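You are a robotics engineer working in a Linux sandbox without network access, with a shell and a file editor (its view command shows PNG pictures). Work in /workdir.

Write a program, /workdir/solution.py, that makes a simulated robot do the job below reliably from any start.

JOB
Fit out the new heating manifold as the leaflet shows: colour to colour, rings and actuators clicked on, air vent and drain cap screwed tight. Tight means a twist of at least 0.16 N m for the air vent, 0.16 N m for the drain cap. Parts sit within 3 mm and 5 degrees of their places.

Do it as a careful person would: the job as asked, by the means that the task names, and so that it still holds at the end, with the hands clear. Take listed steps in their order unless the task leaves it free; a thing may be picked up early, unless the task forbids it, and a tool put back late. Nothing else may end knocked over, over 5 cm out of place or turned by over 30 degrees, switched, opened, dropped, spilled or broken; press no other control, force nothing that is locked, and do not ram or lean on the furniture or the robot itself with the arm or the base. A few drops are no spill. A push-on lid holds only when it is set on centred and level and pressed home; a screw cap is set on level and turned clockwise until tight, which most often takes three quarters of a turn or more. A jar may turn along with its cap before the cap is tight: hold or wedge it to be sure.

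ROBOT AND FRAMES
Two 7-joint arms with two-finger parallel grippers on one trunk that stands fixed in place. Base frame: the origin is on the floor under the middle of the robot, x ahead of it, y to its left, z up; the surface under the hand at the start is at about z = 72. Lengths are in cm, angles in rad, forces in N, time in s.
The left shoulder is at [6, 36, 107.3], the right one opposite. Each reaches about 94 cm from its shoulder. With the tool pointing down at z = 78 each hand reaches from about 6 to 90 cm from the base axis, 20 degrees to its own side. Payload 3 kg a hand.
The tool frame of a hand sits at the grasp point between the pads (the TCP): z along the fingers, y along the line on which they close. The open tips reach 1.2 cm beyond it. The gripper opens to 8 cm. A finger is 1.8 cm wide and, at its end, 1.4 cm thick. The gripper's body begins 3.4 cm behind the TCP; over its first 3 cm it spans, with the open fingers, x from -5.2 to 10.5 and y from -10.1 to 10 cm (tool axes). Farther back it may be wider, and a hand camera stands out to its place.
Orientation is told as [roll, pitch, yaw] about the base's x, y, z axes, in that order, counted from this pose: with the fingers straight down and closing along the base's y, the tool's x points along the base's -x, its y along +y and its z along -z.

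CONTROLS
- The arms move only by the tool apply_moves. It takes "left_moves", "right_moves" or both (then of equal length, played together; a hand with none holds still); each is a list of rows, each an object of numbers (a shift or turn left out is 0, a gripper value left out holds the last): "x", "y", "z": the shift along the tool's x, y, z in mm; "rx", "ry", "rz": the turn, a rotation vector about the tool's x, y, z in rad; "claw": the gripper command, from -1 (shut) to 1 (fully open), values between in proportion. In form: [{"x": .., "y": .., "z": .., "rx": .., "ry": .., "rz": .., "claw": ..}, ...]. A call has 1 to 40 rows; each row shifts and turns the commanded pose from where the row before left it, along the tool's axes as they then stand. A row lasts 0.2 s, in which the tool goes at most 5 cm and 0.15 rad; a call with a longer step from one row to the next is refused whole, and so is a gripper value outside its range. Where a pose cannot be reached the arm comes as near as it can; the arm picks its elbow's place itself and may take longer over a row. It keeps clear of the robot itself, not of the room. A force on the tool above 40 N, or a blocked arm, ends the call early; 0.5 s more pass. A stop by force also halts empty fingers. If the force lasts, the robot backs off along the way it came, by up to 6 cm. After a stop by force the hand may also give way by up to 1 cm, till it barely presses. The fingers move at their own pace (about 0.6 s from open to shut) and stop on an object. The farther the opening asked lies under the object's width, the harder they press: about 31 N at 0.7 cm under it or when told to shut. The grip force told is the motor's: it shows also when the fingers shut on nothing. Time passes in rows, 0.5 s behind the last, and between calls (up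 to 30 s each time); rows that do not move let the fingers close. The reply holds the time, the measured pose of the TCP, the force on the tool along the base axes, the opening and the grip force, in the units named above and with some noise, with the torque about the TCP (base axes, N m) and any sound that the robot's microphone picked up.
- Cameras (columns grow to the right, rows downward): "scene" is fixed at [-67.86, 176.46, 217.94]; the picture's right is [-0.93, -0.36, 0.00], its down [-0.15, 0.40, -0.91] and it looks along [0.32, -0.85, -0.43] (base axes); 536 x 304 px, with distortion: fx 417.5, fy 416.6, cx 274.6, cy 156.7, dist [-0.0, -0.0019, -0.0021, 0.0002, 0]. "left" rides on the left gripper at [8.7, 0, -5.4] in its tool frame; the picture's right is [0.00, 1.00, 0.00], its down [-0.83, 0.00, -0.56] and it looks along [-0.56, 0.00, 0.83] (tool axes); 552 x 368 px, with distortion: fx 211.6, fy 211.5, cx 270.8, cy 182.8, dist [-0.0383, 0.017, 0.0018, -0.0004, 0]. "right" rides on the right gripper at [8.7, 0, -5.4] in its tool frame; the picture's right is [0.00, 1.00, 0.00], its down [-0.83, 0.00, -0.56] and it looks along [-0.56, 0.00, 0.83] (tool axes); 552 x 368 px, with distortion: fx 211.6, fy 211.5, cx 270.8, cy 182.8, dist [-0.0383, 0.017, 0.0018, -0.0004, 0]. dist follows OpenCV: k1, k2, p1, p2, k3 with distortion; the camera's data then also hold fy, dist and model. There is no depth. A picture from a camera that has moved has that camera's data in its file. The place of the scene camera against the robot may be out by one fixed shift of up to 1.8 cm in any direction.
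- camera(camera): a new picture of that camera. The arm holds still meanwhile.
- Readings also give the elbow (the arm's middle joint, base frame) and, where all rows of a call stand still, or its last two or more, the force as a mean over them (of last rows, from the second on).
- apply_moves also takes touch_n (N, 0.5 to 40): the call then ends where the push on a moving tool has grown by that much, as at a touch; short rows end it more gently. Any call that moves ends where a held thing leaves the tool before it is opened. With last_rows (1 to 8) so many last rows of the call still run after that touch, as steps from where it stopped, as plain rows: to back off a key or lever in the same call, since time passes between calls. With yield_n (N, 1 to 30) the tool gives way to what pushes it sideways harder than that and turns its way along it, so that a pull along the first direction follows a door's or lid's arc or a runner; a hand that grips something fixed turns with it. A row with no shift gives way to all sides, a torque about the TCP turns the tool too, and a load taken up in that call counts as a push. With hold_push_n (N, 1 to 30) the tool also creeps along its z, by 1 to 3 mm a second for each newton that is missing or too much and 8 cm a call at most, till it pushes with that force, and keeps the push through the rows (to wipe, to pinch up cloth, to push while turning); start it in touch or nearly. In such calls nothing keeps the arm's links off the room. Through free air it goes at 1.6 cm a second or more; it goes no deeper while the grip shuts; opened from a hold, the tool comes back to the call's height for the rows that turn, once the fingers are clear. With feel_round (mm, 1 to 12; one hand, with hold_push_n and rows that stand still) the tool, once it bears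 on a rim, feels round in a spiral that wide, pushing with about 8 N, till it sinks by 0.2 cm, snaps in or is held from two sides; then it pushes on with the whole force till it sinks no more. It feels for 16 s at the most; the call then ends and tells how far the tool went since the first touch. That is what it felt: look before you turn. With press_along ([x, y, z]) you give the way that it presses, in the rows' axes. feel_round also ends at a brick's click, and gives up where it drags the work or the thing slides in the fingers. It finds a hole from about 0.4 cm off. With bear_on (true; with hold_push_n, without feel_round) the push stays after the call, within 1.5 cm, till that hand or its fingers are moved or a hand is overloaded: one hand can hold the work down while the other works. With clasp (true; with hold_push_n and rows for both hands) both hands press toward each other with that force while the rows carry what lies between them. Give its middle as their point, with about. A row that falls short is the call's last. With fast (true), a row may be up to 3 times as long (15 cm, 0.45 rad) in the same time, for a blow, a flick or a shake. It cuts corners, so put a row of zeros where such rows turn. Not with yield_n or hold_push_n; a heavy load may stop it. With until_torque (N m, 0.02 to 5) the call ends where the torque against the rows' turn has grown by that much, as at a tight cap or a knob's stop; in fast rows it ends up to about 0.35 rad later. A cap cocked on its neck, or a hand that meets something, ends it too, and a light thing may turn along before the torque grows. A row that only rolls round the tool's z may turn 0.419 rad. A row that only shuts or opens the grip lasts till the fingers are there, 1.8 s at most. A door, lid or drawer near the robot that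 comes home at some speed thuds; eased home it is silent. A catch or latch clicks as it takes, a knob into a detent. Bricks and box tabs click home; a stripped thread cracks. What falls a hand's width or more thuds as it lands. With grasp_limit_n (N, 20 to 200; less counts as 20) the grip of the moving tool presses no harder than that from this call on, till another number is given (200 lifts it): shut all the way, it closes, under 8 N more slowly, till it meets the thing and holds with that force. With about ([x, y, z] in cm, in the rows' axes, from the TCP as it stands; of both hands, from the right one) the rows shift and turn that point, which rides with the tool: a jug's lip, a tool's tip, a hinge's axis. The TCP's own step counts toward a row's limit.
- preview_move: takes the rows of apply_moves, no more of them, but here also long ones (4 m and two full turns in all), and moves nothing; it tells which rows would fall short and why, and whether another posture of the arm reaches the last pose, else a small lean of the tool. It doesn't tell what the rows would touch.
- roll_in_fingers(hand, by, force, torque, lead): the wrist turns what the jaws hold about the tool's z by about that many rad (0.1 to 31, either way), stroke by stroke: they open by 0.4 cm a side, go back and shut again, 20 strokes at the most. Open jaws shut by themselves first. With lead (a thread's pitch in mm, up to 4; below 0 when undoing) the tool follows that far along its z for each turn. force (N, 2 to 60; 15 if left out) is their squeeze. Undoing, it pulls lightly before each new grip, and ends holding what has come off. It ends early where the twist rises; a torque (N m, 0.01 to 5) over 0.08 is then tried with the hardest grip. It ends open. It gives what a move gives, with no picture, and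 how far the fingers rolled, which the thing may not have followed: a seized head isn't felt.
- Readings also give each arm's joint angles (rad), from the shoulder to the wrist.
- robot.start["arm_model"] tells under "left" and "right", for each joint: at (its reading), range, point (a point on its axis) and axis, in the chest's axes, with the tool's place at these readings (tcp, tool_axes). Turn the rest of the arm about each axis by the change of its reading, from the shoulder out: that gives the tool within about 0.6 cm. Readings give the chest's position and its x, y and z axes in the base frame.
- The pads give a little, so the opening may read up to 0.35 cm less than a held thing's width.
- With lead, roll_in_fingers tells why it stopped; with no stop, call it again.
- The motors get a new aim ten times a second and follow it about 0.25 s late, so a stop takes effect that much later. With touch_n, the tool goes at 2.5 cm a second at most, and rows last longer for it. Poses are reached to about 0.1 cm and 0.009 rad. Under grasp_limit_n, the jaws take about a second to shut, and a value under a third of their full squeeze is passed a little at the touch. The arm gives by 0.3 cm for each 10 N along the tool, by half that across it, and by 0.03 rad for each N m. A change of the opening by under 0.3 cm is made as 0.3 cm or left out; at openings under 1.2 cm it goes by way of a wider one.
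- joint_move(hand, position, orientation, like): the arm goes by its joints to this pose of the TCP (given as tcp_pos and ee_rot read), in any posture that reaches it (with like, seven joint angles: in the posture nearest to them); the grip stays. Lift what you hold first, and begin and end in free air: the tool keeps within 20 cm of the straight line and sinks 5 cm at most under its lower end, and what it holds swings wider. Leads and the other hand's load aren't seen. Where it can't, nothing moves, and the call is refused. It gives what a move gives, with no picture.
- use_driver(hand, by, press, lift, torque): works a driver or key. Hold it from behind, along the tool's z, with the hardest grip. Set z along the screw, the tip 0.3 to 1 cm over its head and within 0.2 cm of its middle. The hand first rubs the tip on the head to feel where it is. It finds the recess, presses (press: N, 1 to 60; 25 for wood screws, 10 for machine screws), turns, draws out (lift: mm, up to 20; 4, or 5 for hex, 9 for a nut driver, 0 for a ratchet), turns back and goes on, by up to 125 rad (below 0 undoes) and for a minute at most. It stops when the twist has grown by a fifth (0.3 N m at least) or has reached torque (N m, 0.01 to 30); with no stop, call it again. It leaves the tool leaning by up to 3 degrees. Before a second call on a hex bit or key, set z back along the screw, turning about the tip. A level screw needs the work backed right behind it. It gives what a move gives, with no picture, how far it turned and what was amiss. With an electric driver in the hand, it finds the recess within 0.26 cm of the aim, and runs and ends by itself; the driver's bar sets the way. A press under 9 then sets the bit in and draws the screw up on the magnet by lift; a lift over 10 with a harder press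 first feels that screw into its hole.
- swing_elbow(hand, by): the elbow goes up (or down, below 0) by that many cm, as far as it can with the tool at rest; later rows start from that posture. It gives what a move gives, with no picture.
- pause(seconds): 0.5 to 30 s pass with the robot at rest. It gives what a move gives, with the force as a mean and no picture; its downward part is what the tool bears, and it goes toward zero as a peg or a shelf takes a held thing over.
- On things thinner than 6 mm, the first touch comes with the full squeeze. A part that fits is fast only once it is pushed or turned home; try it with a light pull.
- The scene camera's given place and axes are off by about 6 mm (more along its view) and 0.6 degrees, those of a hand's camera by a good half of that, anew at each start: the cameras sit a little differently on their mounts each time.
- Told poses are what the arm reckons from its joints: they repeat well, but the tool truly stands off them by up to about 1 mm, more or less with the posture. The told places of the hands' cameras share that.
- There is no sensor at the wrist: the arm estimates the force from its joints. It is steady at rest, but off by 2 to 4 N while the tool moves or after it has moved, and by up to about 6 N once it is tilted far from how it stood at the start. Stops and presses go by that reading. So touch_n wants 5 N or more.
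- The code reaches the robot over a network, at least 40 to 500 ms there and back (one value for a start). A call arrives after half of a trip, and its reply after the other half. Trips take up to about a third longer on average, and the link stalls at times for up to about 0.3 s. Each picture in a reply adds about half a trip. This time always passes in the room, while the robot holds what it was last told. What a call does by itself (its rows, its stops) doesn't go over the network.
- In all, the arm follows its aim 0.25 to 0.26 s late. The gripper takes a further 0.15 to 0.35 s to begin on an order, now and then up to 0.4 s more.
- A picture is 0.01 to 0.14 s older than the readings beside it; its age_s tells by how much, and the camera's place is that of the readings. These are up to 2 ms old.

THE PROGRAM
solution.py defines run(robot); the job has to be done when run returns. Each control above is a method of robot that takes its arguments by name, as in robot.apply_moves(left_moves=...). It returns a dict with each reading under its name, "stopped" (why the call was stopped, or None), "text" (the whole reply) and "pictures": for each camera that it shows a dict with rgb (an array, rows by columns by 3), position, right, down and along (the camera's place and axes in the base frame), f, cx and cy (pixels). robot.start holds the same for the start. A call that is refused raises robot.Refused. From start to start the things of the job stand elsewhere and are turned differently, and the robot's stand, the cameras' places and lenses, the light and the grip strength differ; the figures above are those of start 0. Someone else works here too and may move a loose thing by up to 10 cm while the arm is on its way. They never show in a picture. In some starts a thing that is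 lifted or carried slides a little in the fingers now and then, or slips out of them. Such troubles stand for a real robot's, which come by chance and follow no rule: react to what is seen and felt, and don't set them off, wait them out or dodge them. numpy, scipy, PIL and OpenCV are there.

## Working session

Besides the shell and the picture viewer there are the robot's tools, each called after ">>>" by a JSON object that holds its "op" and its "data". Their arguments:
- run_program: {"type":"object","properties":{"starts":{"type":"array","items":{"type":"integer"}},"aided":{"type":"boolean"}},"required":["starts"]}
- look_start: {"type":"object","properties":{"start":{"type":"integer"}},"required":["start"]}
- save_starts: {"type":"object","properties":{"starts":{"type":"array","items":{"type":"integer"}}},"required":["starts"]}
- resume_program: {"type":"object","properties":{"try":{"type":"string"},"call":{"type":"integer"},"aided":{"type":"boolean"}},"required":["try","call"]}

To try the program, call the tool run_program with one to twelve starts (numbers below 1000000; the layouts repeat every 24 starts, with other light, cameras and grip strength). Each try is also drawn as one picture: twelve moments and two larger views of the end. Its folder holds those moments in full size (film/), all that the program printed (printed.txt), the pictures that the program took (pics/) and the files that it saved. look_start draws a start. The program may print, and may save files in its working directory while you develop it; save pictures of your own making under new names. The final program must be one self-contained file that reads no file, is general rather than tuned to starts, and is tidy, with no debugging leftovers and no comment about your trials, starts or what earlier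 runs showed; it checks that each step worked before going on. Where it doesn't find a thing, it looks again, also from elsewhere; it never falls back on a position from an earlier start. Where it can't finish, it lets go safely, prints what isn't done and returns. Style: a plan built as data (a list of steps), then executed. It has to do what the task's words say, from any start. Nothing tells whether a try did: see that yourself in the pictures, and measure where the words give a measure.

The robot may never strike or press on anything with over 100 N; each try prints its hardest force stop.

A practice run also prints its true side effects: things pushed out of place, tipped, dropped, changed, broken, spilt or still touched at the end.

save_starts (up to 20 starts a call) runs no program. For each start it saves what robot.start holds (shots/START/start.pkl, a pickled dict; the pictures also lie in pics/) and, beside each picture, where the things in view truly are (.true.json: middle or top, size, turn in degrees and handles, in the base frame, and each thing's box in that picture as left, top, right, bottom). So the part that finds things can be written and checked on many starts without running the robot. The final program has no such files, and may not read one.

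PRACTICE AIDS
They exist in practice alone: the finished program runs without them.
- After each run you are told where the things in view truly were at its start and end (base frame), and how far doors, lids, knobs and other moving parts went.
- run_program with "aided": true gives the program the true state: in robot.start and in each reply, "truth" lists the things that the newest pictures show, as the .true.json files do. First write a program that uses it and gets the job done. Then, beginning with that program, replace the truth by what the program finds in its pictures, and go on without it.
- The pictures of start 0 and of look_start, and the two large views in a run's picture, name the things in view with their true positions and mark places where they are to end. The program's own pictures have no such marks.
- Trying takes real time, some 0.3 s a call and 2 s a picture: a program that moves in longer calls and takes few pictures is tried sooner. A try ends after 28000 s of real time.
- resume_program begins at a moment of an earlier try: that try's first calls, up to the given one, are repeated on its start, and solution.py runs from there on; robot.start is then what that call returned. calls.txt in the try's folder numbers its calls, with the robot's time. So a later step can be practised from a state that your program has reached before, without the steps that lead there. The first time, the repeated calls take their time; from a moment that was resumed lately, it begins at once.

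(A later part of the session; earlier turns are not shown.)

```bash
cd /workdir; ls; ls src dev runs | head -100; wc -l src/*.py; cat dev/build.sh; cat dev/tail_flip.py
```

```text
dev
pics
runs
shots
solution.py
src
start0
tmp
dev:
base.py
boot.py
build.sh
col.py
col2.py
data.py
ed.py
geo.py
handov.py
lab.py
lib.py
mfit.py
mfit2.py
mont.py
rec.py
t1.py
t10.py
t11.py
t12.py
t13.py
t14.py
t15.py
t16.py
t17.py
t18.py
t19.py
t2.py
t2all.sh
t3.py
t4.py
t5.py
t6.py
t7.py
t8.py
t9.py
tail_flip.py
worlds.py

runs:
002_start1
003_start1
004_start1
005_start1
006_start5
007_start1
008_start2
009_start2
010_start2
011_start0
011_start11
011_start13
011_start15
011_start16
011_start17
011_start25
011_start3
011_start34
011_start4
011_start7
011_start9
012_start25
013_start12
013_start14
013_start18
013_start19
013_start2
013_start5
013_start6
013_start8
014_start2
015_start12
015_start16
015_start25
015_start4
015_start7
015_start9
016_start4
017_start0
017_start25
017_start7
018_start0
018_start25
019_start27
019_start28
019_start29
019_start30
019_start32
019_start35
020_start32
021_start32
021_start7

src:
a_solids.py
b_models.py
c_vision.py
d_world.py
e_planner.py
  155 src/a_solids.py
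  147 src/b_models.py
  228 src/c_vision.py
  229 src/d_world.py
  344 src/e_planner.py
  123 src/f_arm.py
  454 src/g_fitter.py
 1680 total
# dev build keeps the DEV lines; "final" strips them
cd /workdir
if [ "$1" = final ]; then cat src/[a-z]_*.py | grep -v '# DEV$' | python3 -c "import sys,re; print(re.sub(r'\n{4,}','\n\n\n',sys.stdin.read()),end='')" > solution.py; else cat src/[a-z]_*.py > solution.py; fi
python3 -c "import ast;ast.parse(open('/workdir/solution.py').read())" && wc -l solution.py


def run(robot):
    class Counter:
        def __getattr__(self, name, robot=robot):
            CALLS[0] += name in ("apply_moves", "camera", "preview_move", "joint_move")
            return getattr(robot, name)
    f = Fitter(Counter())
    f.survey(PLAN[0])
    real = View.is_reversed
    for kind in (CAP, RING):
        View.is_reversed = lambda self, part: real(self, part) and False
        part = min((p for p in f.world.parts if p.kind is kind), key=lambda p: p.middle[0] + abs(p.middle[1]))
        part.pose = part.reversed
        for _ in range(5):
            if part.tilt < 0.2:
                break
            t = min(Planner(f.world, f.refused).aside(part, part.pose, (part,)), key=cheapest)
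            log(">> flip", kind.name, t.side, part.middle, part.tilt, t.target[:3, 3], t.cost)
            if not f.hover(t):
                continue
            pick = f.close_in(t)
            if pick is None:
                continue
            f.take(part, t.grips, pick)
            f.set_down(t)
        for lean, yaw in ((0, 0), (0.3, 0), (-0.4, 0), (0, 1.2), (0.5, -1.0)):
            goal = pose(part.middle, turn(UP * yaw) @ turn((0, lean, 0)) @ DOWN)
            f.travel(goal, 4)
            v = f.arm.look()
            f.record("flipped", part, part.pose)
            f.world.track(part, v, RESTING)
            real(v, part)
        f.world.parts.remove(part)
    View.is_reversed = real
    f.survey(PLAN[0])
    held, seen = Fitter.press_held, set()
    def lazy(self, step):
        key = step.kind.name.split()[-1]
        if key in seen:
            return held(self, step)
        seen.add(key)
        self.let_go()
        raise Trouble("test: left unpressed")
    Fitter.press_held = lazy
    left = list(PLAN)
    while left and f.carry_out(left[0]):
        left.pop(0)
    print("left", len(left))
    f.park()
```

```bash
cd /workdir; cat src/g_fitter.py
```

```text
# ---------------------------------------------------------------- doing the job

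@dataclass(frozen=True)
class Step:
    """Fit a part of this kind to the seat at (x, y) in the manifold's frame."""
    kind: Kind
    x: float
    y: float


PLAN = ([Step(CAP, RETURN, STUD), Step(VENT, SUPPLY, STUD)]
        + [Step(kind, bar, y) for kind, bar in ((METER, SUPPLY), (RING, SUPPLY), (INSERT, RETURN))
           for y, _ in CIRCUITS.values()]
        + [Step(ACTUATORS[name], RETURN, y) for name, (y, _) in CIRCUITS.items()]
        + [Step(RED_DIAL, SUPPLY, WELL), Step(BLUE_DIAL, RETURN, WELL)])

# Places (x, y, z, yaw, pitch) from which the left hand looks over the table; the right hand's are mirrored.
LOOKOUTS = [(66, 6, 92, 0, 0), (72, 14, 90, -0.9, -0.25), (72, 8, 90, 0.9, 0.2), (64, 30, 92, 0, 0),
            (80, 28, 92, 0, 0.15), (72, 40, 92, -1.3, 0.1), (74, 42, 92, 0.7, 0)]
MORE_LOOKOUTS = [(60, 42, 92, -0.5, 0), (58, 20, 90, -1.5, 0.3), (60, 0, 90, 0.3, 0.3), (76, 0, 92, -1.2, 0.2),
                 (80, 12, 92, -0.3, 0.3), (76, 22, 90, -2.4, 0.2), (84, 40, 92, -0.5, 0.1)]
PARKING = (66, 48, 100, 0, 0)
OVERHEAD = 92
FIRM_PUSH, FULL_PUSH, THREAD_PITCH, TIGHT_TWIST = 20, 28, 0.15, 0.18
ATTEMPTS = 16        # carries and mishaps allowed for one step


def lookout(side, x, y, z, yaw, pitch):
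    return pose((x, SIGNS[side] * y, z), turn(UP * SIGNS[side] * yaw) @ turn((0, pitch, 0)) @ DOWN)


def log(*items):  # DEV
    with open("log.txt", "a") as file:  # DEV
        print("  ", *[np.round(item, 2) + 0.0 if isinstance(item, (float, np.ndarray)) else item for item in items], file=file)  # DEV


class Fitter:
    """Carries out the steps with one arm at a time."""

    def __init__(self, robot):
        self.arms = {side: Arm(robot, side) for side in SIGNS}
        self.arm, self.world, self.refused = self.arms["left"], None, []
        self.held = self.hold = self.grips = None    # the part in the fingers, its pose in the tool frame, the grip

    def record(self, what, part, expected):  # DEV
        import pickle  # DEV
        picture = dict(self.arm.last, rgb=cv2.imencode(".jpg", self.arm.last["rgb"], [1, 97])[1])  # DEV
        camera = self.arm.camera  # DEV
        with open("record.pkl", "ab") as file:  # DEV
            pickle.dump(dict(what=what, picture=picture, camera=(camera.mount, camera.fix, camera.wood), opening=self.arm.opening, tool=self.arm.tool, side=self.arm.side, kind=part.kind.name, expected=expected, manifold=self.world.manifold, others=[(p.kind.name, p.pose, p.fitted) for p in self.world.parts if p is not part]), file)  # DEV

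    def record_survey(self, views):  # DEV
        import pickle  # DEV
        with open("surveys.pkl", "ab") as file:  # DEV
            pickle.dump(dict(views=[(dict(v.picture, rgb=cv2.imencode(".jpg", v.picture["rgb"], [1, 95])[1]), (v.camera.mount, v.camera.fix, v.camera.wood)) for v in views], calls=CALLS[0], manifold=self.world.manifold, parts=[(p.kind.name, p.pose, p.fitted) for p in self.world.parts]), file)  # DEV

    # -- getting about

    def go_overhead(self, goal):
        arm = self.arm
        risen = raised(arm.tool, max(OVERHEAD - arm.tool[2, 3], 0))
        if not arm.move(risen, risen, goal):
            raise Trouble("the arm was stopped on its way: " + arm.stopped)

    def park(self):
        self.go_overhead(lookout(self.arm.side, *PARKING))
        if self.arm.is_twisted:
            log("twisted", self.arm.side, self.arm.joints)  # DEV
            self.arm.untwist()
            log("untwisted", self.arm.joints, self.arm.stopped)  # DEV

    def use(self, side):
        """Make this the working arm, with the other one out of its way."""
        if side != self.arm.side:
            self.park()
            self.arm = self.arms[side]
        if self.arm.is_twisted:
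            self.park()
        return self.arm

    def travel(self, goal, opening):
        """Rise, cross and come down to a safe height over the goal."""
        arm = self.arm
        if self.held:
            self.held.pose = arm.tool @ self.hold
        way = between(arm.side, arm.tool, goal, 2.5 if self.held else 3.5)
        levels, safe = Planner(self.world).levels(arm.side, way, max(opening, arm.opening), self.held)
        levels = np.maximum(levels, np.linspace(arm.tool[2, 3], safe, len(way)))
        way, end = [raised(tool, level - tool[2, 3]) for tool, level in zip(way, levels)], raised(goal, safe - goal[2, 3])
        rows = arm.path(way[0], way[0], *way, way[-1], end)
        if not self.held:
            rows[len(arm.path(way[0]))].update(claw(opening))
        if not (arm.play(rows) and arm.trim(end, 0.15)):
            log("short", end[:3, 3], arm.tool[:3, 3], arm.joints)  # DEV
            if not arm.is_twisted:
                self.refused.append((arm.side, goal))
            raise Trouble("the arm did not get where it was sent " + arm.stopped)

    # -- looking

    def missing(self):
        kinds = [step.kind for step in PLAN]
        for part in self.world.parts:
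            kinds.remove(part.kind)
        return kinds

    def scan(self, side, lookouts):
        pictures = []
        for place in lookouts:
            arm = self.use(side)
            self.go_overhead(lookout(side, *place))
            if arm.opening < 7.5:
                arm.open(8)
            pictures.append(arm.picture())
        if arm.camera.wood is None:
            arm.camera.wood = wood_tone(pictures[:3])
        return [View(picture, arm.camera, arm.opening) for picture in pictures]

    def survey(self, step):
        """Look over the table with both hands, from more places if something is not found."""
        views = {side: [] for side in sorted(SIGNS, key=lambda side: (side == self.arm.side) != bool(self.world))}
        for lookouts in (LOOKOUTS, MORE_LOOKOUTS):
            for side in views:
                views[side] += self.scan(side, lookouts)
            everything = views["right"] + views["left"]
            rough = spot_manifold(everything)
            if rough is None:
                continue
            if not self.world or np.linalg.norm(rough[:3, 3] - self.world.manifold[:3, 3]) > 1.5:
                self.world = self.world or World(rough)
                self.world.move_manifold(calibrate(calibrate(rough, views["left"]), views["right"]))
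            self.world.review(everything)
            known = list(self.world.parts)  # DEV
            self.record_survey(everything)  # DEV
            if step.kind in self.missing():
                self.world.search_seat(step.kind, self.seat(step), everything)
            self.world.search(self.missing(), everything)
            log("survey", self.world.manifold[:3, 3], "missing", [kind.name for kind in self.missing()])  # DEV
            [log("  new", part.kind.name, part.middle, np.degrees(part.tilt), np.array(part.score)) for part in self.world.parts if part not in known]  # DEV
            if not self.missing():
                return
        if not self.world:
            raise Trouble("the manifold is not to be seen")

    def watch_hold(self, view):
        """Measure how the part now sits in the fingers."""
        part = self.held
        part.pose = self.arm.tool @ self.hold
        expected = part.pose  # DEV
        self.record("hold", part, expected)  # DEV
        share = self.world.track(part, view, HELD)
        log("hold", share, "shift", part.middle - Part(part.kind, expected).middle, "tilt", part.pose[:2, 2] - expected[:2, 2], "q", self.arm.joints)  # DEV
        if share < -0.12:
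            raise Trouble(f"the {part.kind.name} does not sit in the fingers as it should")
        self.hold = np.linalg.inv(self.arm.tool) @ part.pose

    # -- taking, setting down and dragging

    def hover(self, transfer):
        """Bring the hand over the part; False if the arm cannot make the carry."""
        arm = self.use(transfer.side)
        for goals in ([transfer.pick], [transfer.pick, transfer.place]):
            if not arm.reaches(*goals):
                log("refused", len(goals), arm.joints)  # DEV
                self.refused.append((arm.side, goals[-1]))
                return False
        self.travel(transfer.pick, transfer.grips.opening)
        return True

    def close_in(self, transfer):
        """Measure the part under the hand; the tool pose at which to meet it, or None to plan anew."""
        arm, part = self.arm, transfer.part
        view, before = arm.look(), part.pose
        self.record("pick", part, before)  # DEV
        share = self.world.track(part, view, RESTING if part.at_rest else LEANING)
        log("pick", share, view.outline_match(part.solids, self.world.scene([part])), "shift", part.middle - Part(part.kind, before).middle, "tilt", part.pose[:, 2][:3] - before[:3, 2], "q", arm.joints)  # DEV
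        if self.world.reconsider(part, [view]):
            return None
        if share < 0.08 or self.world.has_changed(view):
            raise Trouble(f"things have moved near the {part.kind.name}")
        if view.is_reversed(part):
            part.pose = part.reversed
            return None
        pick = onto(before, part.pose) @ transfer.pick
        return pick if np.linalg.norm(pick[:3, 3] - transfer.pick[:3, 3]) < 0.4 else None

    def take(self, part, grips, pick):
        """Grip the part; if that fails it is forgotten, to be looked for afresh."""
        arm = self.arm
        if arm.lower(pick, tries=3) and arm.trim(pick):
            arm.open(0)
            log("grip", arm.opening, "of", grips.width, "off", arm.tool[:3, 3] - pick[:3, 3], "F", arm.force)  # DEV
            if -0.25 < arm.opening - grips.width < 0.45:
                self.held, self.hold, self.grips = part, np.linalg.inv(grips.tools[0]), grips
                return
            arm.open(grips.opening)
        log("no grip", arm.tool[:3, 3] - pick[:3, 3], arm.stopped)  # DEV
        self.refused.append((arm.side, pick))
        self.world.parts.remove(part)
        raise Trouble(f"the fingers did not close on the {part.kind.name}")

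    def let_go(self):
        self.held.pose = self.arm.tool @ self.hold
        self.held = None
        self.arm.open(self.grips.opening)

    def set_down(self, transfer):
        arm, part = self.arm, self.held
        self.travel(transfer.place, arm.opening)
        self.watch_hold(arm.look())
        place = onto(part.pose, transfer.target) @ arm.tool
        arm.trim(raised(place, arm.tool[2, 3] - place[2, 3]), 0.15)
        arm.lower(raised(place, 0.8))
        arm.lower(raised(place, -0.05), 0.15, 5, tries=3)
        log("down", arm.tool[:3, 3] - place[:3, 3], arm.stopped[-30:], "F", arm.force)  # DEV
        if arm.tool[2, 3] > place[2, 3] + 0.6:
            self.refused.append((arm.side, transfer.place))
            raise Trouble(f"something is in the way of setting the {part.kind.name} down")
        self.let_go()
        self.world.settle(part)

    def drag(self, transfer, pick):
        """Press the shut fingers lightly on the part and slide it along."""
        arm = self.arm
        arm.lower(raised(pick, 0.6))
        arm.lower(raised(pick, -0.7), 0.15, 5)
        log("drag from", arm.tool[:3, 3] - pick[:3, 3], arm.force)  # DEV
        goal = transfer.place @ np.linalg.inv(transfer.pick) @ arm.tool
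        arm.play(rows_along([arm.tool] * 4 + list(between(arm.side, arm.tool, goal, 0.3))),
                 hold_push_n=6, press_along=arm.downward)
        log("drag to", arm.tool[:3, 3] - goal[:3, 3], arm.force, arm.stopped)  # DEV
        transfer.part.pose = transfer.target

    def free_hand(self):
        """After a trouble: if the part is still in the fingers, set it down where there is room."""
        arm, part = self.arm, self.held
        if part and abs(arm.opening - self.grips.width) < 0.5 and "left the tool" not in arm.stopped:
            planner = Planner(self.world, self.refused)
            grips = replace(self.grips, tools=np.linalg.inv(self.hold)[None])
            transfers = [transfer for rest in RESTS
                         for transfer in sorted(planner.set_down(arm.side, part, grips, arm.tool[None], rest), key=cheapest)]
            try:
                if transfers:
                    self.set_down(transfers[0])
            except Trouble as trouble:
                print(f"{part.kind.name}: {trouble}")
                return self.free_hand()
            if self.held:
                arm.lower(raised(arm.tool, BOARD_TOP - arm.tool[2, 3]), 0.3, 6)
        if self.held:
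            self.let_go()

    # -- fitting

    def seat(self, step):
        return pose(self.world.point(step.x, step.y, step.kind.seat))

    def aim(self, step, transfer):
        """Hold the part just over its seat, as the camera sees both."""
        arm, part = self.arm, self.held
        home = onto(transfer.place @ self.hold, self.seat(step)) @ transfer.place
        self.travel(home, arm.opening)
        rim = Planner(self.world).rim(part, self.seat(step))
        for _ in range(3):
            arm.lower(raised(home, rim + 1.2))
            view = arm.look()
            self.watch_hold(view)
            before = self.world.manifold[:3, 3]  # DEV
            if not self.world.track_manifold(view):
                raise Trouble("the manifold has moved")
            log("manifold", self.world.manifold[:3, 3] - before)  # DEV
            guess, home = home, self.home(step)
            if abs(home - guess).max() < 0.3:
                break
        arm.trim(raised(home, rim + 0.4), 0.04)

    def home(self, step):
        """The tool pose that has the held part home on its seat."""
        return onto(self.arm.tool @ self.hold, self.seat(step)) @ self.arm.tool

    def enter(self, step, feel):
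        """Lower the part till it bears; False if it stays on a rim, even after feeling round if that is asked."""
        arm, kind, home = self.arm, step.kind, self.home(step)
        for touch in (6, 9):
            arm.lower(raised(arm.tool, home[2, 3] - arm.tool[2, 3] - 0.1), 0.2, touch)
            log("touch", kind.seat + arm.tool[2, 3] - home[2, 3], arm.tool[:2, 3] - home[:2, 3], "F", arm.force, arm.heard)  # DEV
            if arm.tool[2, 3] - home[2, 3] < kind.mouth - kind.seat:
                return True
        if feel:
            arm.play([{}] * 8, hold_push_n=8, feel_round=4, press_along=arm.downward)
            log("felt", kind.seat + arm.tool[2, 3] - home[2, 3], arm.tool[:2, 3] - home[:2, 3], arm.stopped)  # DEV
        return arm.tool[2, 3] - home[2, 3] < kind.mouth - kind.seat

    def press(self, done):
        """Push straight down in small steps, giving way sideways, till it snaps, is done or bears the full push.

        Takes the load off again, and tells how high the tool stood and how hard it pushed."""
        arm = self.arm
        start, calm, sent = arm.tool[:3, 3], arm.force, np.zeros(3)
        inward, load = unit((shoulder(arm.side) - start) * (1, 1, 0)), np.zeros(3)
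        for _ in range(24):
            if "snap" in arm.heard or load[2] > FULL_PUSH or done(arm.tool[2, 3], load[2]):
                break
            push = (0.25 if load[2] < FIRM_PUSH else 0.15) * (0.15 * inward - UP) + 0.008 * load * (1, 1, 0)
            if not arm.shift(push):
                return arm.tool[2, 3], np.inf
            sent, load = sent + push, arm.force - calm
        height = arm.tool[2, 3]
        log("press", height - start[2], "load", load, "sent", sent, arm.heard)  # DEV
        arm.shift(0.9 * (arm.tool[:3, 3] - start - sent))
        return height, load[2]

    def press_held(self, step):
        """Push the held part home; True if it clicked or came to a firm stop just there."""
        home, clicks = self.home(step)[2, 3], step.kind.fastening == "click"
        height, load = self.press(lambda height, load: height < home + 0.1 and load > FIRM_PUSH and not clicks)
        log("pressed", height - home, load)  # DEV
        return "snap" in self.arm.heard if clicks else load > FIRM_PUSH and abs(height - home) < 0.2

    def press_top(self, transfer):
        """Push a started part home with the fingertips; True if it clicked or bore the full push just there."""
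        home = transfer.place[2, 3] - HOVER
        self.arm.lower(raised(transfer.pick, 0.3))
        self.arm.lower(raised(transfer.place, -HOVER), 0.2, 6)
        height, load = self.press(lambda height, load: height < home - 0.5)
        log("pushed", height - home, load, self.arm.tool[:2, 3] - transfer.place[:2, 3])  # DEV
        return "snap" in self.arm.heard or load > FULL_PUSH and abs(height - home) < 0.35

    def screw(self, step):
        """Turn the part clockwise, stroke by stroke; True once it has stood a firm twist in three strokes out of four."""
        arm, start, firm = self.arm, self.arm.tool, []
        pivot, angle = (start @ self.hold)[:3, 3], STROKE * 2 * np.pi / len(SPINS)
        sink, height = THREAD_PITCH * angle / (2 * np.pi), pivot[2] - self.seat(step)[2, 3]
        for stroke in range(18):
            drop = min(0.1 + stroke * sink, height + 0.1)
            arc = [raised(nudged(start, np.r_[0, 0, 0, -UP * angle * share], pivot), -drop - sink * share)
                   for share in np.linspace(0, 1, 17)]
            if stroke:
                back = [tool for tool in arc if (turn_vector(tool[:3, :3] @ arm.tool[:3, :3].T) @ UP) > 0.02]
                arm.play(rows_along([arm.tool] + back[::-1]))
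                arm.trim(arc[0], 0.04)
                arm.open(0)
            arm.play(rows_along([arm.tool] + arc[1:]), until_torque=0.6)
            halted, torque = "torque grew" in arm.stopped, arm.torque[2]
            force = arm.force  # DEV
            arm.open(self.grips.opening)
            firm.append(halted or torque - arm.torque[2] > TIGHT_TWIST)
            log("stroke", stroke, arm.tool[2, 3] - start[2, 3], "T", torque, "open", arm.torque[2], "twist", torque - arm.torque[2], "F", force, arm.force, halted, arm.heard)  # DEV
            if sum(firm[-4:]) == 3:
                return True
        return False

    def fit(self, step, transfer):
        """Fasten the held part on its seat and let go of it; True if it felt fast."""
        inside = self.held.stands_on(self.seat(step))
        for feel in (False, False, True):
            if not inside:
                self.aim(step, transfer)
                inside = self.enter(step, feel)
        if not inside:
            raise Trouble("it found no way into its seat")
        fast = self.screw(step) if step.kind.fastening == "screw" else self.press_held(step)
        self.let_go()
        return fast

    def stands_proud(self, part, step):
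        """Draw the hand back and see how far the part stands over its seat."""
        arm = self.arm
        self.travel(arm.tool, arm.opening)
        view = arm.look()
        if not self.world.track_manifold(view):
            raise Trouble("the manifold has moved")
        part.pose, part.at_rest = self.seat(step), False
        self.record("seated", part, part.pose)  # DEV
        share = self.world.track(part, view, SEATED)
        log("seated", share, "proud", part.pose[2, 3] - self.seat(step)[2, 3])  # DEV
        if share < 0:
            raise Trouble("it is not to be seen on its seat")
        return part.pose[2, 3] - self.seat(step)[2, 3]

    def advance(self, step):
        """Make one carry toward the step; True once the step is done."""
        seat = self.seat(step)
        parts = [part for part in self.world.parts if part.kind is step.kind and not part.fitted]
        parts = [part for part in parts if self.world.on_manifold(part.middle)] or parts
        transfer = Planner(self.world, self.refused).next_transfer(parts, seat)
        if not transfer:
            self.refused.clear()
            raise Trouble(f"no {step.kind.name} can be taken")
        log(">>", transfer.part.kind.name, transfer.side, transfer.part.middle, transfer.way, transfer.target[:3, 3], transfer.cost, "lean", np.degrees(np.arccos(-transfer.pick[2, 2] * 0.99999)), np.degrees(np.arccos(-transfer.place[2, 2] * 0.99999)), "calls", CALLS[0])  # DEV
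        if not self.hover(transfer):
            return False
        part, arm = transfer.part, self.arm
        pick = transfer.pick if part.stands_on(seat) else self.close_in(transfer)
        if pick is None:
            return False
        arm.trim(raised(pick, arm.tool[2, 3] - pick[2, 3]))
        arm.heard = ""
        if transfer.way == "drag":
            self.drag(transfer, pick)
            self.survey(step)
            return False
        if transfer.way == "push":
            fast, leeway = self.press_top(transfer), 0.35
        else:
            self.take(part, transfer.grips, pick)
            if transfer.way == "set down":
                self.set_down(transfer)
                return False
            fast, leeway = self.fit(step, transfer), 0.22 if step.kind.crown else 0.35
        if self.stands_proud(part, step) < leeway and fast:
            part.pose, part.fitted = self.seat(step), True
        return part.fitted

    def carry_out(self, step):
        """Work at the step till it is done, looking afresh after each trouble; False if it is no use."""
        stale, troubles = not self.world, []
        for _ in range(ATTEMPTS):
            try:
                if stale:
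                    self.survey(step)
                stale = False
                if self.advance(step):
                    return True
            except (Trouble, self.arm.robot.Refused) as trouble:
                print(f"{step.kind.name}: {trouble}")
                log("!!", step.kind.name, str(trouble), self.arm.tool[:3, 3], "calls", CALLS[0])  # DEV
                self.free_hand()
                stale = True
                troubles.append(str(trouble))
                if troubles.count(troubles[-1]) > 4:
                    break
        return False


CALLS = [0]  # DEV
def run(robot):
    class Counter:  # DEV
        def __getattr__(self, name, robot=robot):  # DEV
            CALLS[0] += name in ("apply_moves", "camera", "preview_move", "joint_move")  # DEV
            return getattr(robot, name)  # DEV
    robot = Counter()  # DEV
    fitter = Fitter(robot)
    left = list(PLAN)
    while left and fitter.carry_out(left[0]):
        left.pop(0)
    if left:
        print("Not done:", ", ".join(step.kind.name for step in left))
    try:
        fitter.park()
    except (Trouble, robot.Refused) as trouble:
        print("The arm is not parked:", trouble)
```

```bash
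cd /workdir; cat src/e_planner.py src/f_arm.py
```

```text
# ---------------------------------------------------------------- choosing grips

SIGNS = {"right": -1, "left": 1}
DOWN = np.diag([-1.0, 1.0, -1.0])                       # tool axes with the fingers straight down
ARM_LENGTH, TOOL_LENGTH, WRIST_OFFSET = 71.9, 20.7, 8.8
ROLL_MIDDLE, ROLL_RANGE = 0.78, 2.55                    # of the last joint, counted away from the arm's side
SPINS = np.array([pose(axes=turn(UP * angle)) for angle in np.radians(np.arange(0, 360, 15))])
CELL, CORNER, CELLS = 0.15, np.array([35.0, -90.0]), np.array([560, 1200])
MARGINS = {0.15: 0, 0.3: 2.5, 0.45: 1.0, 0.75: 0.5}     # room round the hand -> cost of not having it
SPARE_OPENING = 1.1
STROKE = 8                                              # a screwing stroke, in steps of SPINS
DETOUR = 3.0                                            # cost of setting a part down on the way
HOVER = 0.25                                            # planned gap under fingertips that are to bear on a part
UPRIGHT, TOP_NEAR, TOP_FAR, INVERTED = RESTS = range(4)    # ways to set a part down; the middle two are lying


def shoulder(side):
    return np.array([6, 36 * SIGNS[side], 107.3])


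def bearing(side, point):
    x, y, _ = point - shoulder(side)
    return math.atan2(y, x)


def posture(side, tools):
    """For each tool pose: the wrist's centre, the reach to spare and the roll of the last joint."""
    axis = tools[..., :3, 2]
    flange = tools[..., :3, 3] - TOOL_LENGTH * axis
    inward = unit(np.cross(axis, np.cross(shoulder(side) - flange, axis)))
    wrist, middle = flange + WRIST_OFFSET * inward, -SIGNS[side] * ROLL_MIDDLE
    roll = np.arctan2((inward * tools[..., :3, 1]).sum(-1), (inward * tools[..., :3, 0]).sum(-1))
    spare = ARM_LENGTH - np.linalg.norm(wrist - shoulder(side), axis=-1)
    return wrist, spare, (roll - middle + np.pi) % (2 * np.pi) - np.pi + middle


@lru_cache(maxsize=32)
def hand_points(opening):
    """Points on the fingers and on the rest of the hand, in the tool frame."""
    solids = hand_solids(opening)
    fingers = solids["at"][:, 2] > -3.4
    return skin(solids[fingers], 0.5), skin(solids[~fingers], 1.2)


def arm_points(side, tools, opening):
    """Points on the hand and under the wrist for each tool pose, lowered by the headroom they need."""
    fingers, body = hand_points(round(opening, 1))
    points = np.r_[fingers, body] @ tools[:, :3, :3].swapaxes(1, 2) + tools[:, None, :3, 3]
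    points[..., 2] -= np.r_[np.where(fingers[:, 2] > -1, 0.13, 0.3), np.full(len(body), 0.4)]
    wrist = posture(side, tools)[0]
    ahead = unit(wrist - shoulder(side))
    across = unit(np.cross(ahead, tools[:, :3, 2]))
    grid = np.stack(np.meshgrid(np.arange(-6, 4.1, 2), np.arange(-10, 10.1, 2)), -1).reshape(-1, 2)
    return np.concatenate([points, wrist[:, None] + grid @ np.stack([ahead, across], 1) - 6.2 * UP], 1)


def relief(solids, heights=None):
    """The height of the solids as seen from above, on top of the given heights."""
    heights = np.zeros(CELLS, np.float32) if heights is None else heights.copy()
    for solid in solids:
        extent = abs(solid["axes"][:2]) @ solid["half"]
        low, high = (np.clip((solid["at"][:2] + sign * extent - CORNER) // CELL + (sign > 0), 0, CELLS).astype(int)
                     for sign in (-1, 1))
        window, eye = heights[low[0]:high[0], low[1]:high[1]], solid["at"] + 1e4 * UP
        spots = (np.argwhere(np.ones_like(window)) + low + 0.5) * CELL + CORNER
        rays = unit(np.c_[spots - eye[:2], np.full(len(spots), -1e4)])
        top = eye[2] + cast(solid[None], eye, rays)[0] * rays[:, 2]
        np.maximum(window, top.reshape(window.shape), out=window, casting="same_kind")
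    return heights


def widened(heights, margin):
    steps = np.arange(-round(margin / CELL), round(margin / CELL) + 1) * CELL
    return cv2.dilate(heights, (np.hypot(steps, steps[:, None]) < margin + CELL / 2).astype(np.uint8))


def depth(points, *reliefs):
    """How far each set of points lies under each relief at the most."""
    cells = np.clip(((points[..., :2] - CORNER) / CELL).astype(int), 0, CELLS - 1) @ (CELLS[1], 1)
    return [(heights.ravel()[cells] - points[..., 2]).max(-1) for heights in reliefs]


@dataclass(eq=False)
class Grips:
    """Ways to hold a part: tool poses in its frame and their costs."""
    tools: np.ndarray
    costs: np.ndarray
    width: float
    opening: float

    def only(self, chosen):
        return Grips(self.tools[chosen], self.costs[chosen], self.width, self.opening)


@lru_cache(maxsize=None)
def side_grips(kind, corners=False):
    """Grips across a part at any lean to its axis; with corners, also anywhere on its waist and on the pads."""
    heights = {height: 0.3 * rank for rank, height in enumerate(kind.grips)}
    pads = {(0, 0.2): 0.05, (0, 0.5): 0, (0, 0.8): 0.4}
    if corners:
        low, high = kind.waist
        heights = dict(zip(np.linspace(low + 0.35, high - 0.35, 5), (2, 1, 0.5, 1, 2))) | heights
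        pads |= {(-0.55, 0.85): 2, (0.55, 0.85): 2}
    tools, costs = zip(*[(pose(UP * height, turn((0, lean, 0)) @ DOWN) @ pose((-x, 0, -z)), first_cost + second_cost)
                         for height, first_cost in heights.items() for (x, z), second_cost in pads.items()
                         for lean in np.radians(np.arange(-180, 180, 7.5))])
    return Grips(np.array(tools), np.array(costs), kind.width, 2 * kind.girth + SPARE_OPENING)


@lru_cache(maxsize=None)
def fingertips(height=0, opening=0):
    """Poses of the hand in which its lowest edge is just over the point at that height."""
    leans = np.radians(np.arange(-45, 46, 7.5))
    tools = [pose(UP * (height + HOVER), turn((0, lean, 0)) @ DOWN) @ pose((0.9 * np.sign(lean), 0, -1.2))
             for lean in leans]
    return Grips(np.array(tools), np.zeros(len(tools)), opening, opening)


@lru_cache(maxsize=None)
def end_grips(kind):
    """Grips on a lying part's two ends."""
    tools = [pose(UP * kind.height / 2, turn(UP * lean) @ turn((way * np.pi / 2, 0, 0))) @ pose(-UP * out)
             for way in (-1, 1) for lean in np.radians((0, 7.5)) for out in (0.2, 0.5, 0.8)]
    return Grips(np.array(tools), np.full(len(tools), 3.0), kind.height, kind.height + SPARE_OPENING)


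@dataclass(eq=False)
class Transfer:
    """One carry: which hand takes which part, how, and where it leaves it."""
    cost: float
    side: str
    part: Part
    grips: Grips
    pick: np.ndarray
    place: np.ndarray
    target: np.ndarray   # the part's pose after the carry
    way: str             # fit, push, set down or drag


class Planner:
    """Finds carries that are in reach and keep the hand clear of everything but the part."""

    def __init__(self, world, refused=()):
        self.world, self.refused, self.reliefs = world, refused, {}
        walls = [box((-40, 50), (way * 61, way * 100), (0, 28), ANY) for way in (-1, 1)]
        self.fixed = relief(join([placed(join([KIT] + walls), world.manifold)]
                                 + [part.solids for part in world.parts if part.fitted]))

    def heights(self, without):
        """Reliefs of everything but these parts, one for each margin."""
        if without not in self.reliefs:
            loose = [part.solids for part in self.world.parts if not part.fitted and part not in without]
            heights = relief(join(loose), self.fixed)
            self.reliefs[without] = [widened(heights, margin) for margin in MARGINS]
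        return self.reliefs[without]

    def rate(self, side, tools, grips, held, without):
        """Cost of coming straight down to each tool pose, round the held part; infinite where it can't be done."""
        _, spare, roll = posture(side, tools)
        roll = abs(roll + SIGNS[side] * ROLL_MIDDLE)
        lean = np.arccos(np.clip(-tools[..., 2, 2], -1, 1))
        costs = (lean / 0.6) ** 2 + 0.6 * np.maximum(2.5 - spare, 0) + 0.05 * roll ** 2 + 20 * tools[..., 2, 1] ** 2
        possible = (spare > 0.4) & (roll < ROLL_RANGE) & (lean < 0.95) & (abs(tools[..., 2, 1]) < 0.2)
        for other_side, tool in self.refused:
            possible &= (other_side != side) | (abs(tools - tool).max((-1, -2)) > 0.3)
        costs[~possible] = np.inf
        if possible.any():
            tools, heights = tools[possible], self.heights(without)
            own, *others = depth(arm_points(side, tools, grips.opening), relief(held.solids), *heights)
            pads = hand_points(grips.width)[0] @ tools[:, :3, :3].swapaxes(1, 2) + tools[:, None, :3, 3]
            blocked = np.max([own, others[0], depth(pads, heights[0])[0] + 0.13], 0) > 0
            costs[possible] += np.where(blocked, np.inf, list(MARGINS.values()) @ (np.array(others) > 0))
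        return costs

    def approach(self, side, grips, frame, held, without, screwing=False):
        """For each grip: the cost of its best turn about the frame's axis, and that tool pose."""
        tools = frame @ SPINS[:, None] @ grips.tools
        costs = self.rate(side, tools, grips, held, without)
        if screwing:
            costs = 2 * np.max([np.roll(costs, step, 0) for step in range(STROKE + 1)], 0)
        return costs.min(0), tools[costs.argmin(0), np.arange(len(grips.costs))]

    def takes(self, side, grips, frame, held, without):
        """The grips with which the hand can take the part, at their full cost, and the tool poses."""
        costs, tools = self.approach(side, grips, frame, held, without)
        chosen = np.isfinite(costs)
        return Grips(grips.tools, grips.costs + costs, grips.width, grips.opening).only(chosen), tools[chosen]

    def carry(self, side, part, grips, picks, target, way):
        """The best transfer to the target with one of these grips, as a list of one or none."""
        screwing = way == "fit" and part.kind.fastening == "screw"
        costs, places = self.approach(side, grips, target, Part(part.kind, target), (part,), screwing)
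        costs = costs + grips.costs + 0.03 * np.linalg.norm(picks[:, :3, 3] - target[:3, 3], axis=1)
        return [Transfer(costs[best], side, part, grips.only([best]), picks[best], places[best], target, way)
                for best in np.argsort(costs)[:1] if costs[best] < np.inf]

    def levels(self, side, tools, opening, held):
        """The heights at which tool poses along a way pass well over everything, without steep ramps or dips.

        A part is carried low, so that it would not fall far; an empty hand also clears parts that are out of sight."""
        points, floor = arm_points(side, tools, opening), BOARD_TOP + (1.2 if held else METER.height)
        if held:
            load = skin(placed(held.solids, np.linalg.inv(tools[0])), 0.8)
            points = np.concatenate([points, load @ tools[:, :3, :3].swapaxes(1, 2) + tools[:, None, :3, 3]], 1)
        safe = tools[:, 2, 3] + depth(points, np.maximum(widened(self.heights((held,))[-1], 0.75), floor))[0] + 0.8
        apart = np.linalg.norm(tools[:, None, :2, 3] - tools[:, :2, 3], axis=-1)
        ramped = (safe - 0.8 * np.maximum(apart - 3, 0)).max(1)
        return np.minimum(np.maximum.accumulate(ramped), np.maximum.accumulate(ramped[::-1])[::-1]), safe[-1]

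    def rim(self, part, seat):
        """How high over the seat the part's foot has to be to clear what it is to slide into or over."""
        return depth(seat[None, :3, 3], self.heights((part,))[-1])[0]

    def direct(self, part, frame, seat):
        """Transfers that take the part from the frame straight to the seat."""
        grips, held = side_grips(part.kind), Part(part.kind, frame)
        return [transfer for side in SIGNS for transfer in
                self.carry(side, part, *self.takes(side, grips, frame, held, (part,)), seat, "fit")]

    def finish(self, part, seat):
        """Transfers that fasten a part which already stands on its seat: turned by its sides or pushed on its top."""
        kind = part.kind
        grips, way = (side_grips(kind), "fit") if kind.fastening == "screw" else (fingertips(*kind.crown), "push")
        return [replace(transfer, pick=raised(transfer.place, part.pose[2, 3] - seat[2, 3]))
                for side in SIGNS for transfer in self.carry(side, part, grips, seat @ grips.tools, seat, way)]

    def spots(self, part, middle):
        """Free places on a stretch of the board with the cost of their flaws: little room, or the table's edge near."""
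        others = join([placed(join([MANIFOLD, HOLDERS]), self.world.manifold)]
                      + [other.solids for other in self.world.parts if other is not part])
        x, y = (axis.ravel() for axis in np.meshgrid(np.arange(-15.5, -8 if abs(middle) < 20 else 0), np.arange(-3, 4, 1.5)))
        points = np.array([self.world.point(*place) for place in zip(x, y + middle)])
        room = gap(others, points + UP) - max(part.kind.radius, part.kind.height / 2)
        costs = np.maximum(3 - room, 0) + 0.3 * np.maximum(-7.5 - x, 0) + 0.03 * x + 0.01 * abs(y)
        costs[room < 1] = np.inf
        while costs.min() < np.inf:
            best = points[costs.argmin()]
            yield best, costs.min()
            costs[np.linalg.norm(points - best, axis=1) < 3.5] = np.inf

    def set_down(self, side, part, grips, picks, rest):
        """For each stretch of the board, a transfer that leaves the part there in the given way."""
        kind, transfers = part.kind, []
        tilts = {UPRIGHT: [0], INVERTED: [180]}.get(rest, dict.fromkeys((kind.side_rests[-1], 90)))
        for middle in np.arange(-32, 33, 8) if len(picks) else ():
            for (spot, flaws), tilt in product(self.spots(part, middle), tilts):
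                heading = bearing(side, spot) + np.pi * (rest == TOP_NEAR)
                target = self.world.resting(kind, spot, kind.height / 2, math.radians(tilt), heading)
                found = self.carry(side, part, grips, picks, target, "set down")
                if found:
                    transfers.append(replace(found[0], cost=found[0].cost + flaws))
                    break
        return transfers

    def ways(self, kind, frame, cramped):
        """Grips, their frame and the way in which the part is left, the most useful first.

        A lying part may be gripped askew, as the closing pads swing it into line, or by its ends unless it is hollow."""
        sides, corners = side_grips(kind), side_grips(kind, True)
        if cramped:
            sides = corners = replace(corners, opening=corners.opening - 0.45)
        axis, middle = frame[:3, 2], Part(kind, frame).middle
        yield from ((sides, frame, UPRIGHT), (corners, frame, UPRIGHT), (sides, frame, TOP_NEAR))
        if axis[2] < -0.4:
            yield from ((corners, frame, rest) for rest in (TOP_NEAR, TOP_FAR, INVERTED))
        elif axis[2] < 0.4:
            level = nudged(frame, np.r_[0, 0, 0, np.cross(axis, -UP) * axis[2]], middle)
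            holds = [(sides, frame)] if kind in ACTUATORS.values() else [(end_grips(kind), level), (sides, frame)]
            yield from ((grips, nudged(where, np.r_[0, 0, 0, UP * skew], middle), TOP_NEAR)
                        for skew in (0, 0.25, -0.25, 0.5, -0.5) for grips, where in holds)

    def aside(self, part, frame, without, cramped=False, righting=False):
        """Transfers that take the part from the frame to a free spot, as nearly upright as can be.

        With righting, only such as leave it more nearly upright than it was."""
        for grips, where, rest in self.ways(part.kind, frame, cramped):
            if righting and rest != UPRIGHT and (frame[2, 2] > -0.4 or rest == INVERTED):
                break
            held = Part(part.kind, frame)
            transfers = [transfer for side in SIGNS for transfer in
                         self.set_down(side, part, *self.takes(side, grips, where, held, without), rest)]
            if transfers:
                return transfers
        return []

    def unblock(self, part, involved=()):
        """Transfers that clear away a loose part that is in the way of taking this one."""
        loose = tuple(other for other in self.world.parts if not other.fitted)
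        for wish in sorted(self.aside(part, part.pose, loose), key=cheapest)[:1]:
            points = arm_points(wish.side, wish.pick[None], wish.grips.opening)
            for other in loose:
                if other not in involved + (part,) and depth(points, widened(relief(other.solids), 0.45))[0] > 0:
                    transfers = self.aside(other, other.pose, (other,)) or self.unblock(other, involved + (part,))
                    if transfers:
                        return transfers
        return []

    def drags(self, part):
        """Transfers that slide the part under the shut fingertips to where it can be gripped."""
        top = pose(np.r_[part.middle[:2], relief(part.solids).max()])
        scene, outside, transfers = self.world.scene([part]), skin(part.solids, 0.4), []
        for side in SIGNS:
            tools = (top @ SPINS[:, None] @ fingertips().tools).reshape(-1, 4, 4)
            costs = self.rate(side, tools, fingertips(), part, (part,))
            tools, costs = tools[costs < np.inf], costs[costs < np.inf]
            for shift in [length * spin[:3, 0] for length in (2.5, 5, 8) for spin in SPINS[::2] if len(tools)]:
                target = pose(shift) @ part.pose
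                way = np.linspace(0.2, 1, 5)[:, None] * shift
                if gap(scene, outside + way[:, None]).min() < -0.15 or np.ptp(self.world.ground(part.middle + way)):
                    continue
                total = costs + np.max([self.rate(side, pose(by) @ tools, fingertips(), part, (part,)) for by in way], 0)
                pick, cost = tools[total.argmin()], total.min() + 0.3 * np.linalg.norm(shift)
                transfers += [Transfer(cost + later.cost, side, part, fingertips(), pick, pose(shift) @ pick, target, "drag")
                              for later in (self.aside(part, target, (part,)) if cost < np.inf else ())]
        return transfers

    def onward(self, transfer, seat):
        """The least cost of bringing a part to the seat from where the transfer leaves it."""
        part, frame = transfer.part, transfer.target
        costs = [later.cost for later in self.direct(part, frame, seat)]
        if not costs and frame[2, 2] < 0.9:
            costs = [2 * DETOUR + later.cost for later in self.aside(part, frame, (part,), righting=True)]
        return min(costs, default=30)

    def next_transfer(self, parts, seat):
        """The next carry on the cheapest way of bringing one of the parts to the seat, or None."""
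        for part in parts:
            if part.stands_on(seat):
                return min(self.finish(part, seat), key=cheapest, default=None)
        transfers = [transfer for part in parts for transfer in self.direct(part, part.pose, seat)]
        if all(transfer.cost > DETOUR for transfer in transfers):
            for detour in sorted((detour for part in parts for detour in self.aside(part, part.pose, (part,))), key=cheapest):
                if all(transfer.cost > DETOUR + detour.cost / 2 for transfer in transfers):
                    transfers.append(replace(detour, cost=DETOUR + (detour.cost + self.onward(detour, seat)) / 2))
        for remedy in (self.unblock, lambda part: self.aside(part, part.pose, (part,), cramped=True), self.drags):
            for part in parts:
                transfers = transfers or remedy(part)
        return min(transfers, key=cheapest, default=None)


def cheapest(transfer):
    return transfer.cost


# ---------------------------------------------------------------- moving

class Trouble(Exception):
    """Something went wrong that a fresh look and another attempt may mend."""


def between(side, start, goal, step=3.5, count=None):
    """Tool poses from start to goal, turning the way round that the last joint allows."""
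    ends = []
    for tool in (start, goal):
        axes = tool[:3, :3] @ DOWN
        yaw = math.atan2(axes[1, 0] - axes[0, 1], axes[0, 0] + axes[1, 1])
        yaw += 2 * np.pi * round((bearing(side, tool[:3, 3]) + posture(side, tool)[2] - yaw) / (2 * np.pi))
        ends.append(np.r_[tool[:3, 3], turn_vector(axes @ turn(-UP * yaw)), yaw])
    count = count or 1 + int(max(np.linalg.norm(ends[1][:3] - ends[0][:3]) / step,
                                 np.linalg.norm(ends[1][3:] - ends[0][3:]) / 0.13))
    return np.array([pose(at[:3], turn(at[3:6]) @ turn(UP * at[6]) @ DOWN) for at in np.linspace(*ends, count + 1)])


def rows_along(tools):
    rows = []
    for before, after in zip(tools, tools[1:]):
        step = np.linalg.inv(before) @ after
        rows.append(dict(zip(("x", "y", "z", "rx", "ry", "rz"),
                             np.r_[10 * step[:3, 3], turn_vector(step[:3, :3])].tolist())))
    return rows


def claw(opening):
    return {"claw": float(np.clip(opening / 4 - 1, -1, 1))}


class Arm:
    """One arm with its gripper and camera, and its latest readings."""

    def __init__(self, robot, side):
        self.robot, self.side = robot, side
        self.heard = ""      # sounds since this was last emptied
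        self.read(robot.start)
        self.camera = Camera(np.linalg.inv(self.tool) @ camera_pose(robot.start["pictures"][side]))

    def read(self, reply):
        axes = Rotation.from_euler("xyz", reply[self.side + "_ee_rot"]).as_matrix() @ DOWN
        self.tool, self.opening = pose(reply[self.side + "_tcp_pos"], axes), reply[self.side + "_gripper_width"]
        self.force, self.torque = (np.array(reply[self.side + name]) for name in ("_ft_force", "_torque"))
        self.joints, self.stopped = np.array(reply[self.side + "_joint angles"]), reply["stopped"] or ""
        self.heard += reply.get("heard") or ""

    @property
    def downward(self):
        """Straight down, in the tool's axes."""
        return (-self.tool[2, :3]).tolist()

    @property
    def is_twisted(self):
        """Whether the elbow has wandered far from its place over the line from shoulder to wrist."""
        return abs(self.joints[2]) > 0.9

    def untwist(self):
        """Bring the elbow back up, with the tool ending where it is."""
        swing = -SIGNS[self.side] * bearing(self.side, self.tool[:3, 3])
        self.read(self.robot.joint_move(hand=self.side, position=self.tool[:3, 3].tolist(),
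                                        orientation=Rotation.from_matrix(self.tool[:3, :3] @ DOWN).as_euler("xyz").tolist(),
                                        like=[swing, 0.15, 0, 2.0, 0, 1.0, swing]))

    def play(self, rows, **options):
        """Run the rows; False if they were stopped."""
        for start in range(0, len(rows), 40):
            self.read(self.robot.apply_moves(**{self.side + "_moves": rows[start:start + 40]}, **options))
            if "left the tool" in self.stopped:
                raise Trouble("the part slipped out of the fingers")
            if self.stopped:
                return False
        return True

    def path(self, *goals):
        """The rows that lead through the goals; a goal given twice makes a halt."""
        tools = [self.tool]
        for goal in goals:
            tools += list(between(self.side, tools[-1], goal)[1:])
        return rows_along(tools)

    def move(self, *goals):
        return self.play(self.path(*goals))

    def trim(self, goal, tolerance=0.06):
        """Take out what the arm has fallen short of a goal in free air; False if it stays well off."""
        for _ in range(3):
            if np.linalg.norm(goal[:3, 3] - self.tool[:3, 3]) < tolerance or not self.move(goal):
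                break
        return not self.stopped and np.linalg.norm(goal[:3, 3] - self.tool[:3, 3]) < tolerance + 0.2

    def shift(self, by):
        return self.play(rows_along([self.tool, pose(by) @ self.tool]))

    def lower(self, goal, step=0.5, touch=9, tries=1):
        """Go straight to the goal; False if something was met. More tries go on past a touch that is not felt again."""
        for _ in range(tries):
            before = self.tool[:3, 3]
            if self.play(rows_along(between(self.side, self.tool, goal, step)), touch_n=touch):
                return True
            if min(np.linalg.norm(self.tool[:3, 3] - point) for point in (before, goal[:3, 3])) < 0.3:
                break
        return False

    def open(self, opening):
        return self.play([claw(opening)])

    def reaches(self, *goals):
        tools = [self.tool]
        for goal in goals:
            tools += list(between(self.side, tools[-1], goal, count=4)[1:])
        return "fall short" not in self.robot.preview_move(**{self.side + "_moves": rows_along(tools)})["text"]

    def picture(self):
        return self.robot.camera(camera=self.side)["pictures"][self.side]

    def look(self):
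        self.last = self.picture()  # DEV
        return View(self.last, self.camera, self.opening)  # DEV
        return View(self.picture(), self.camera, self.opening)
```

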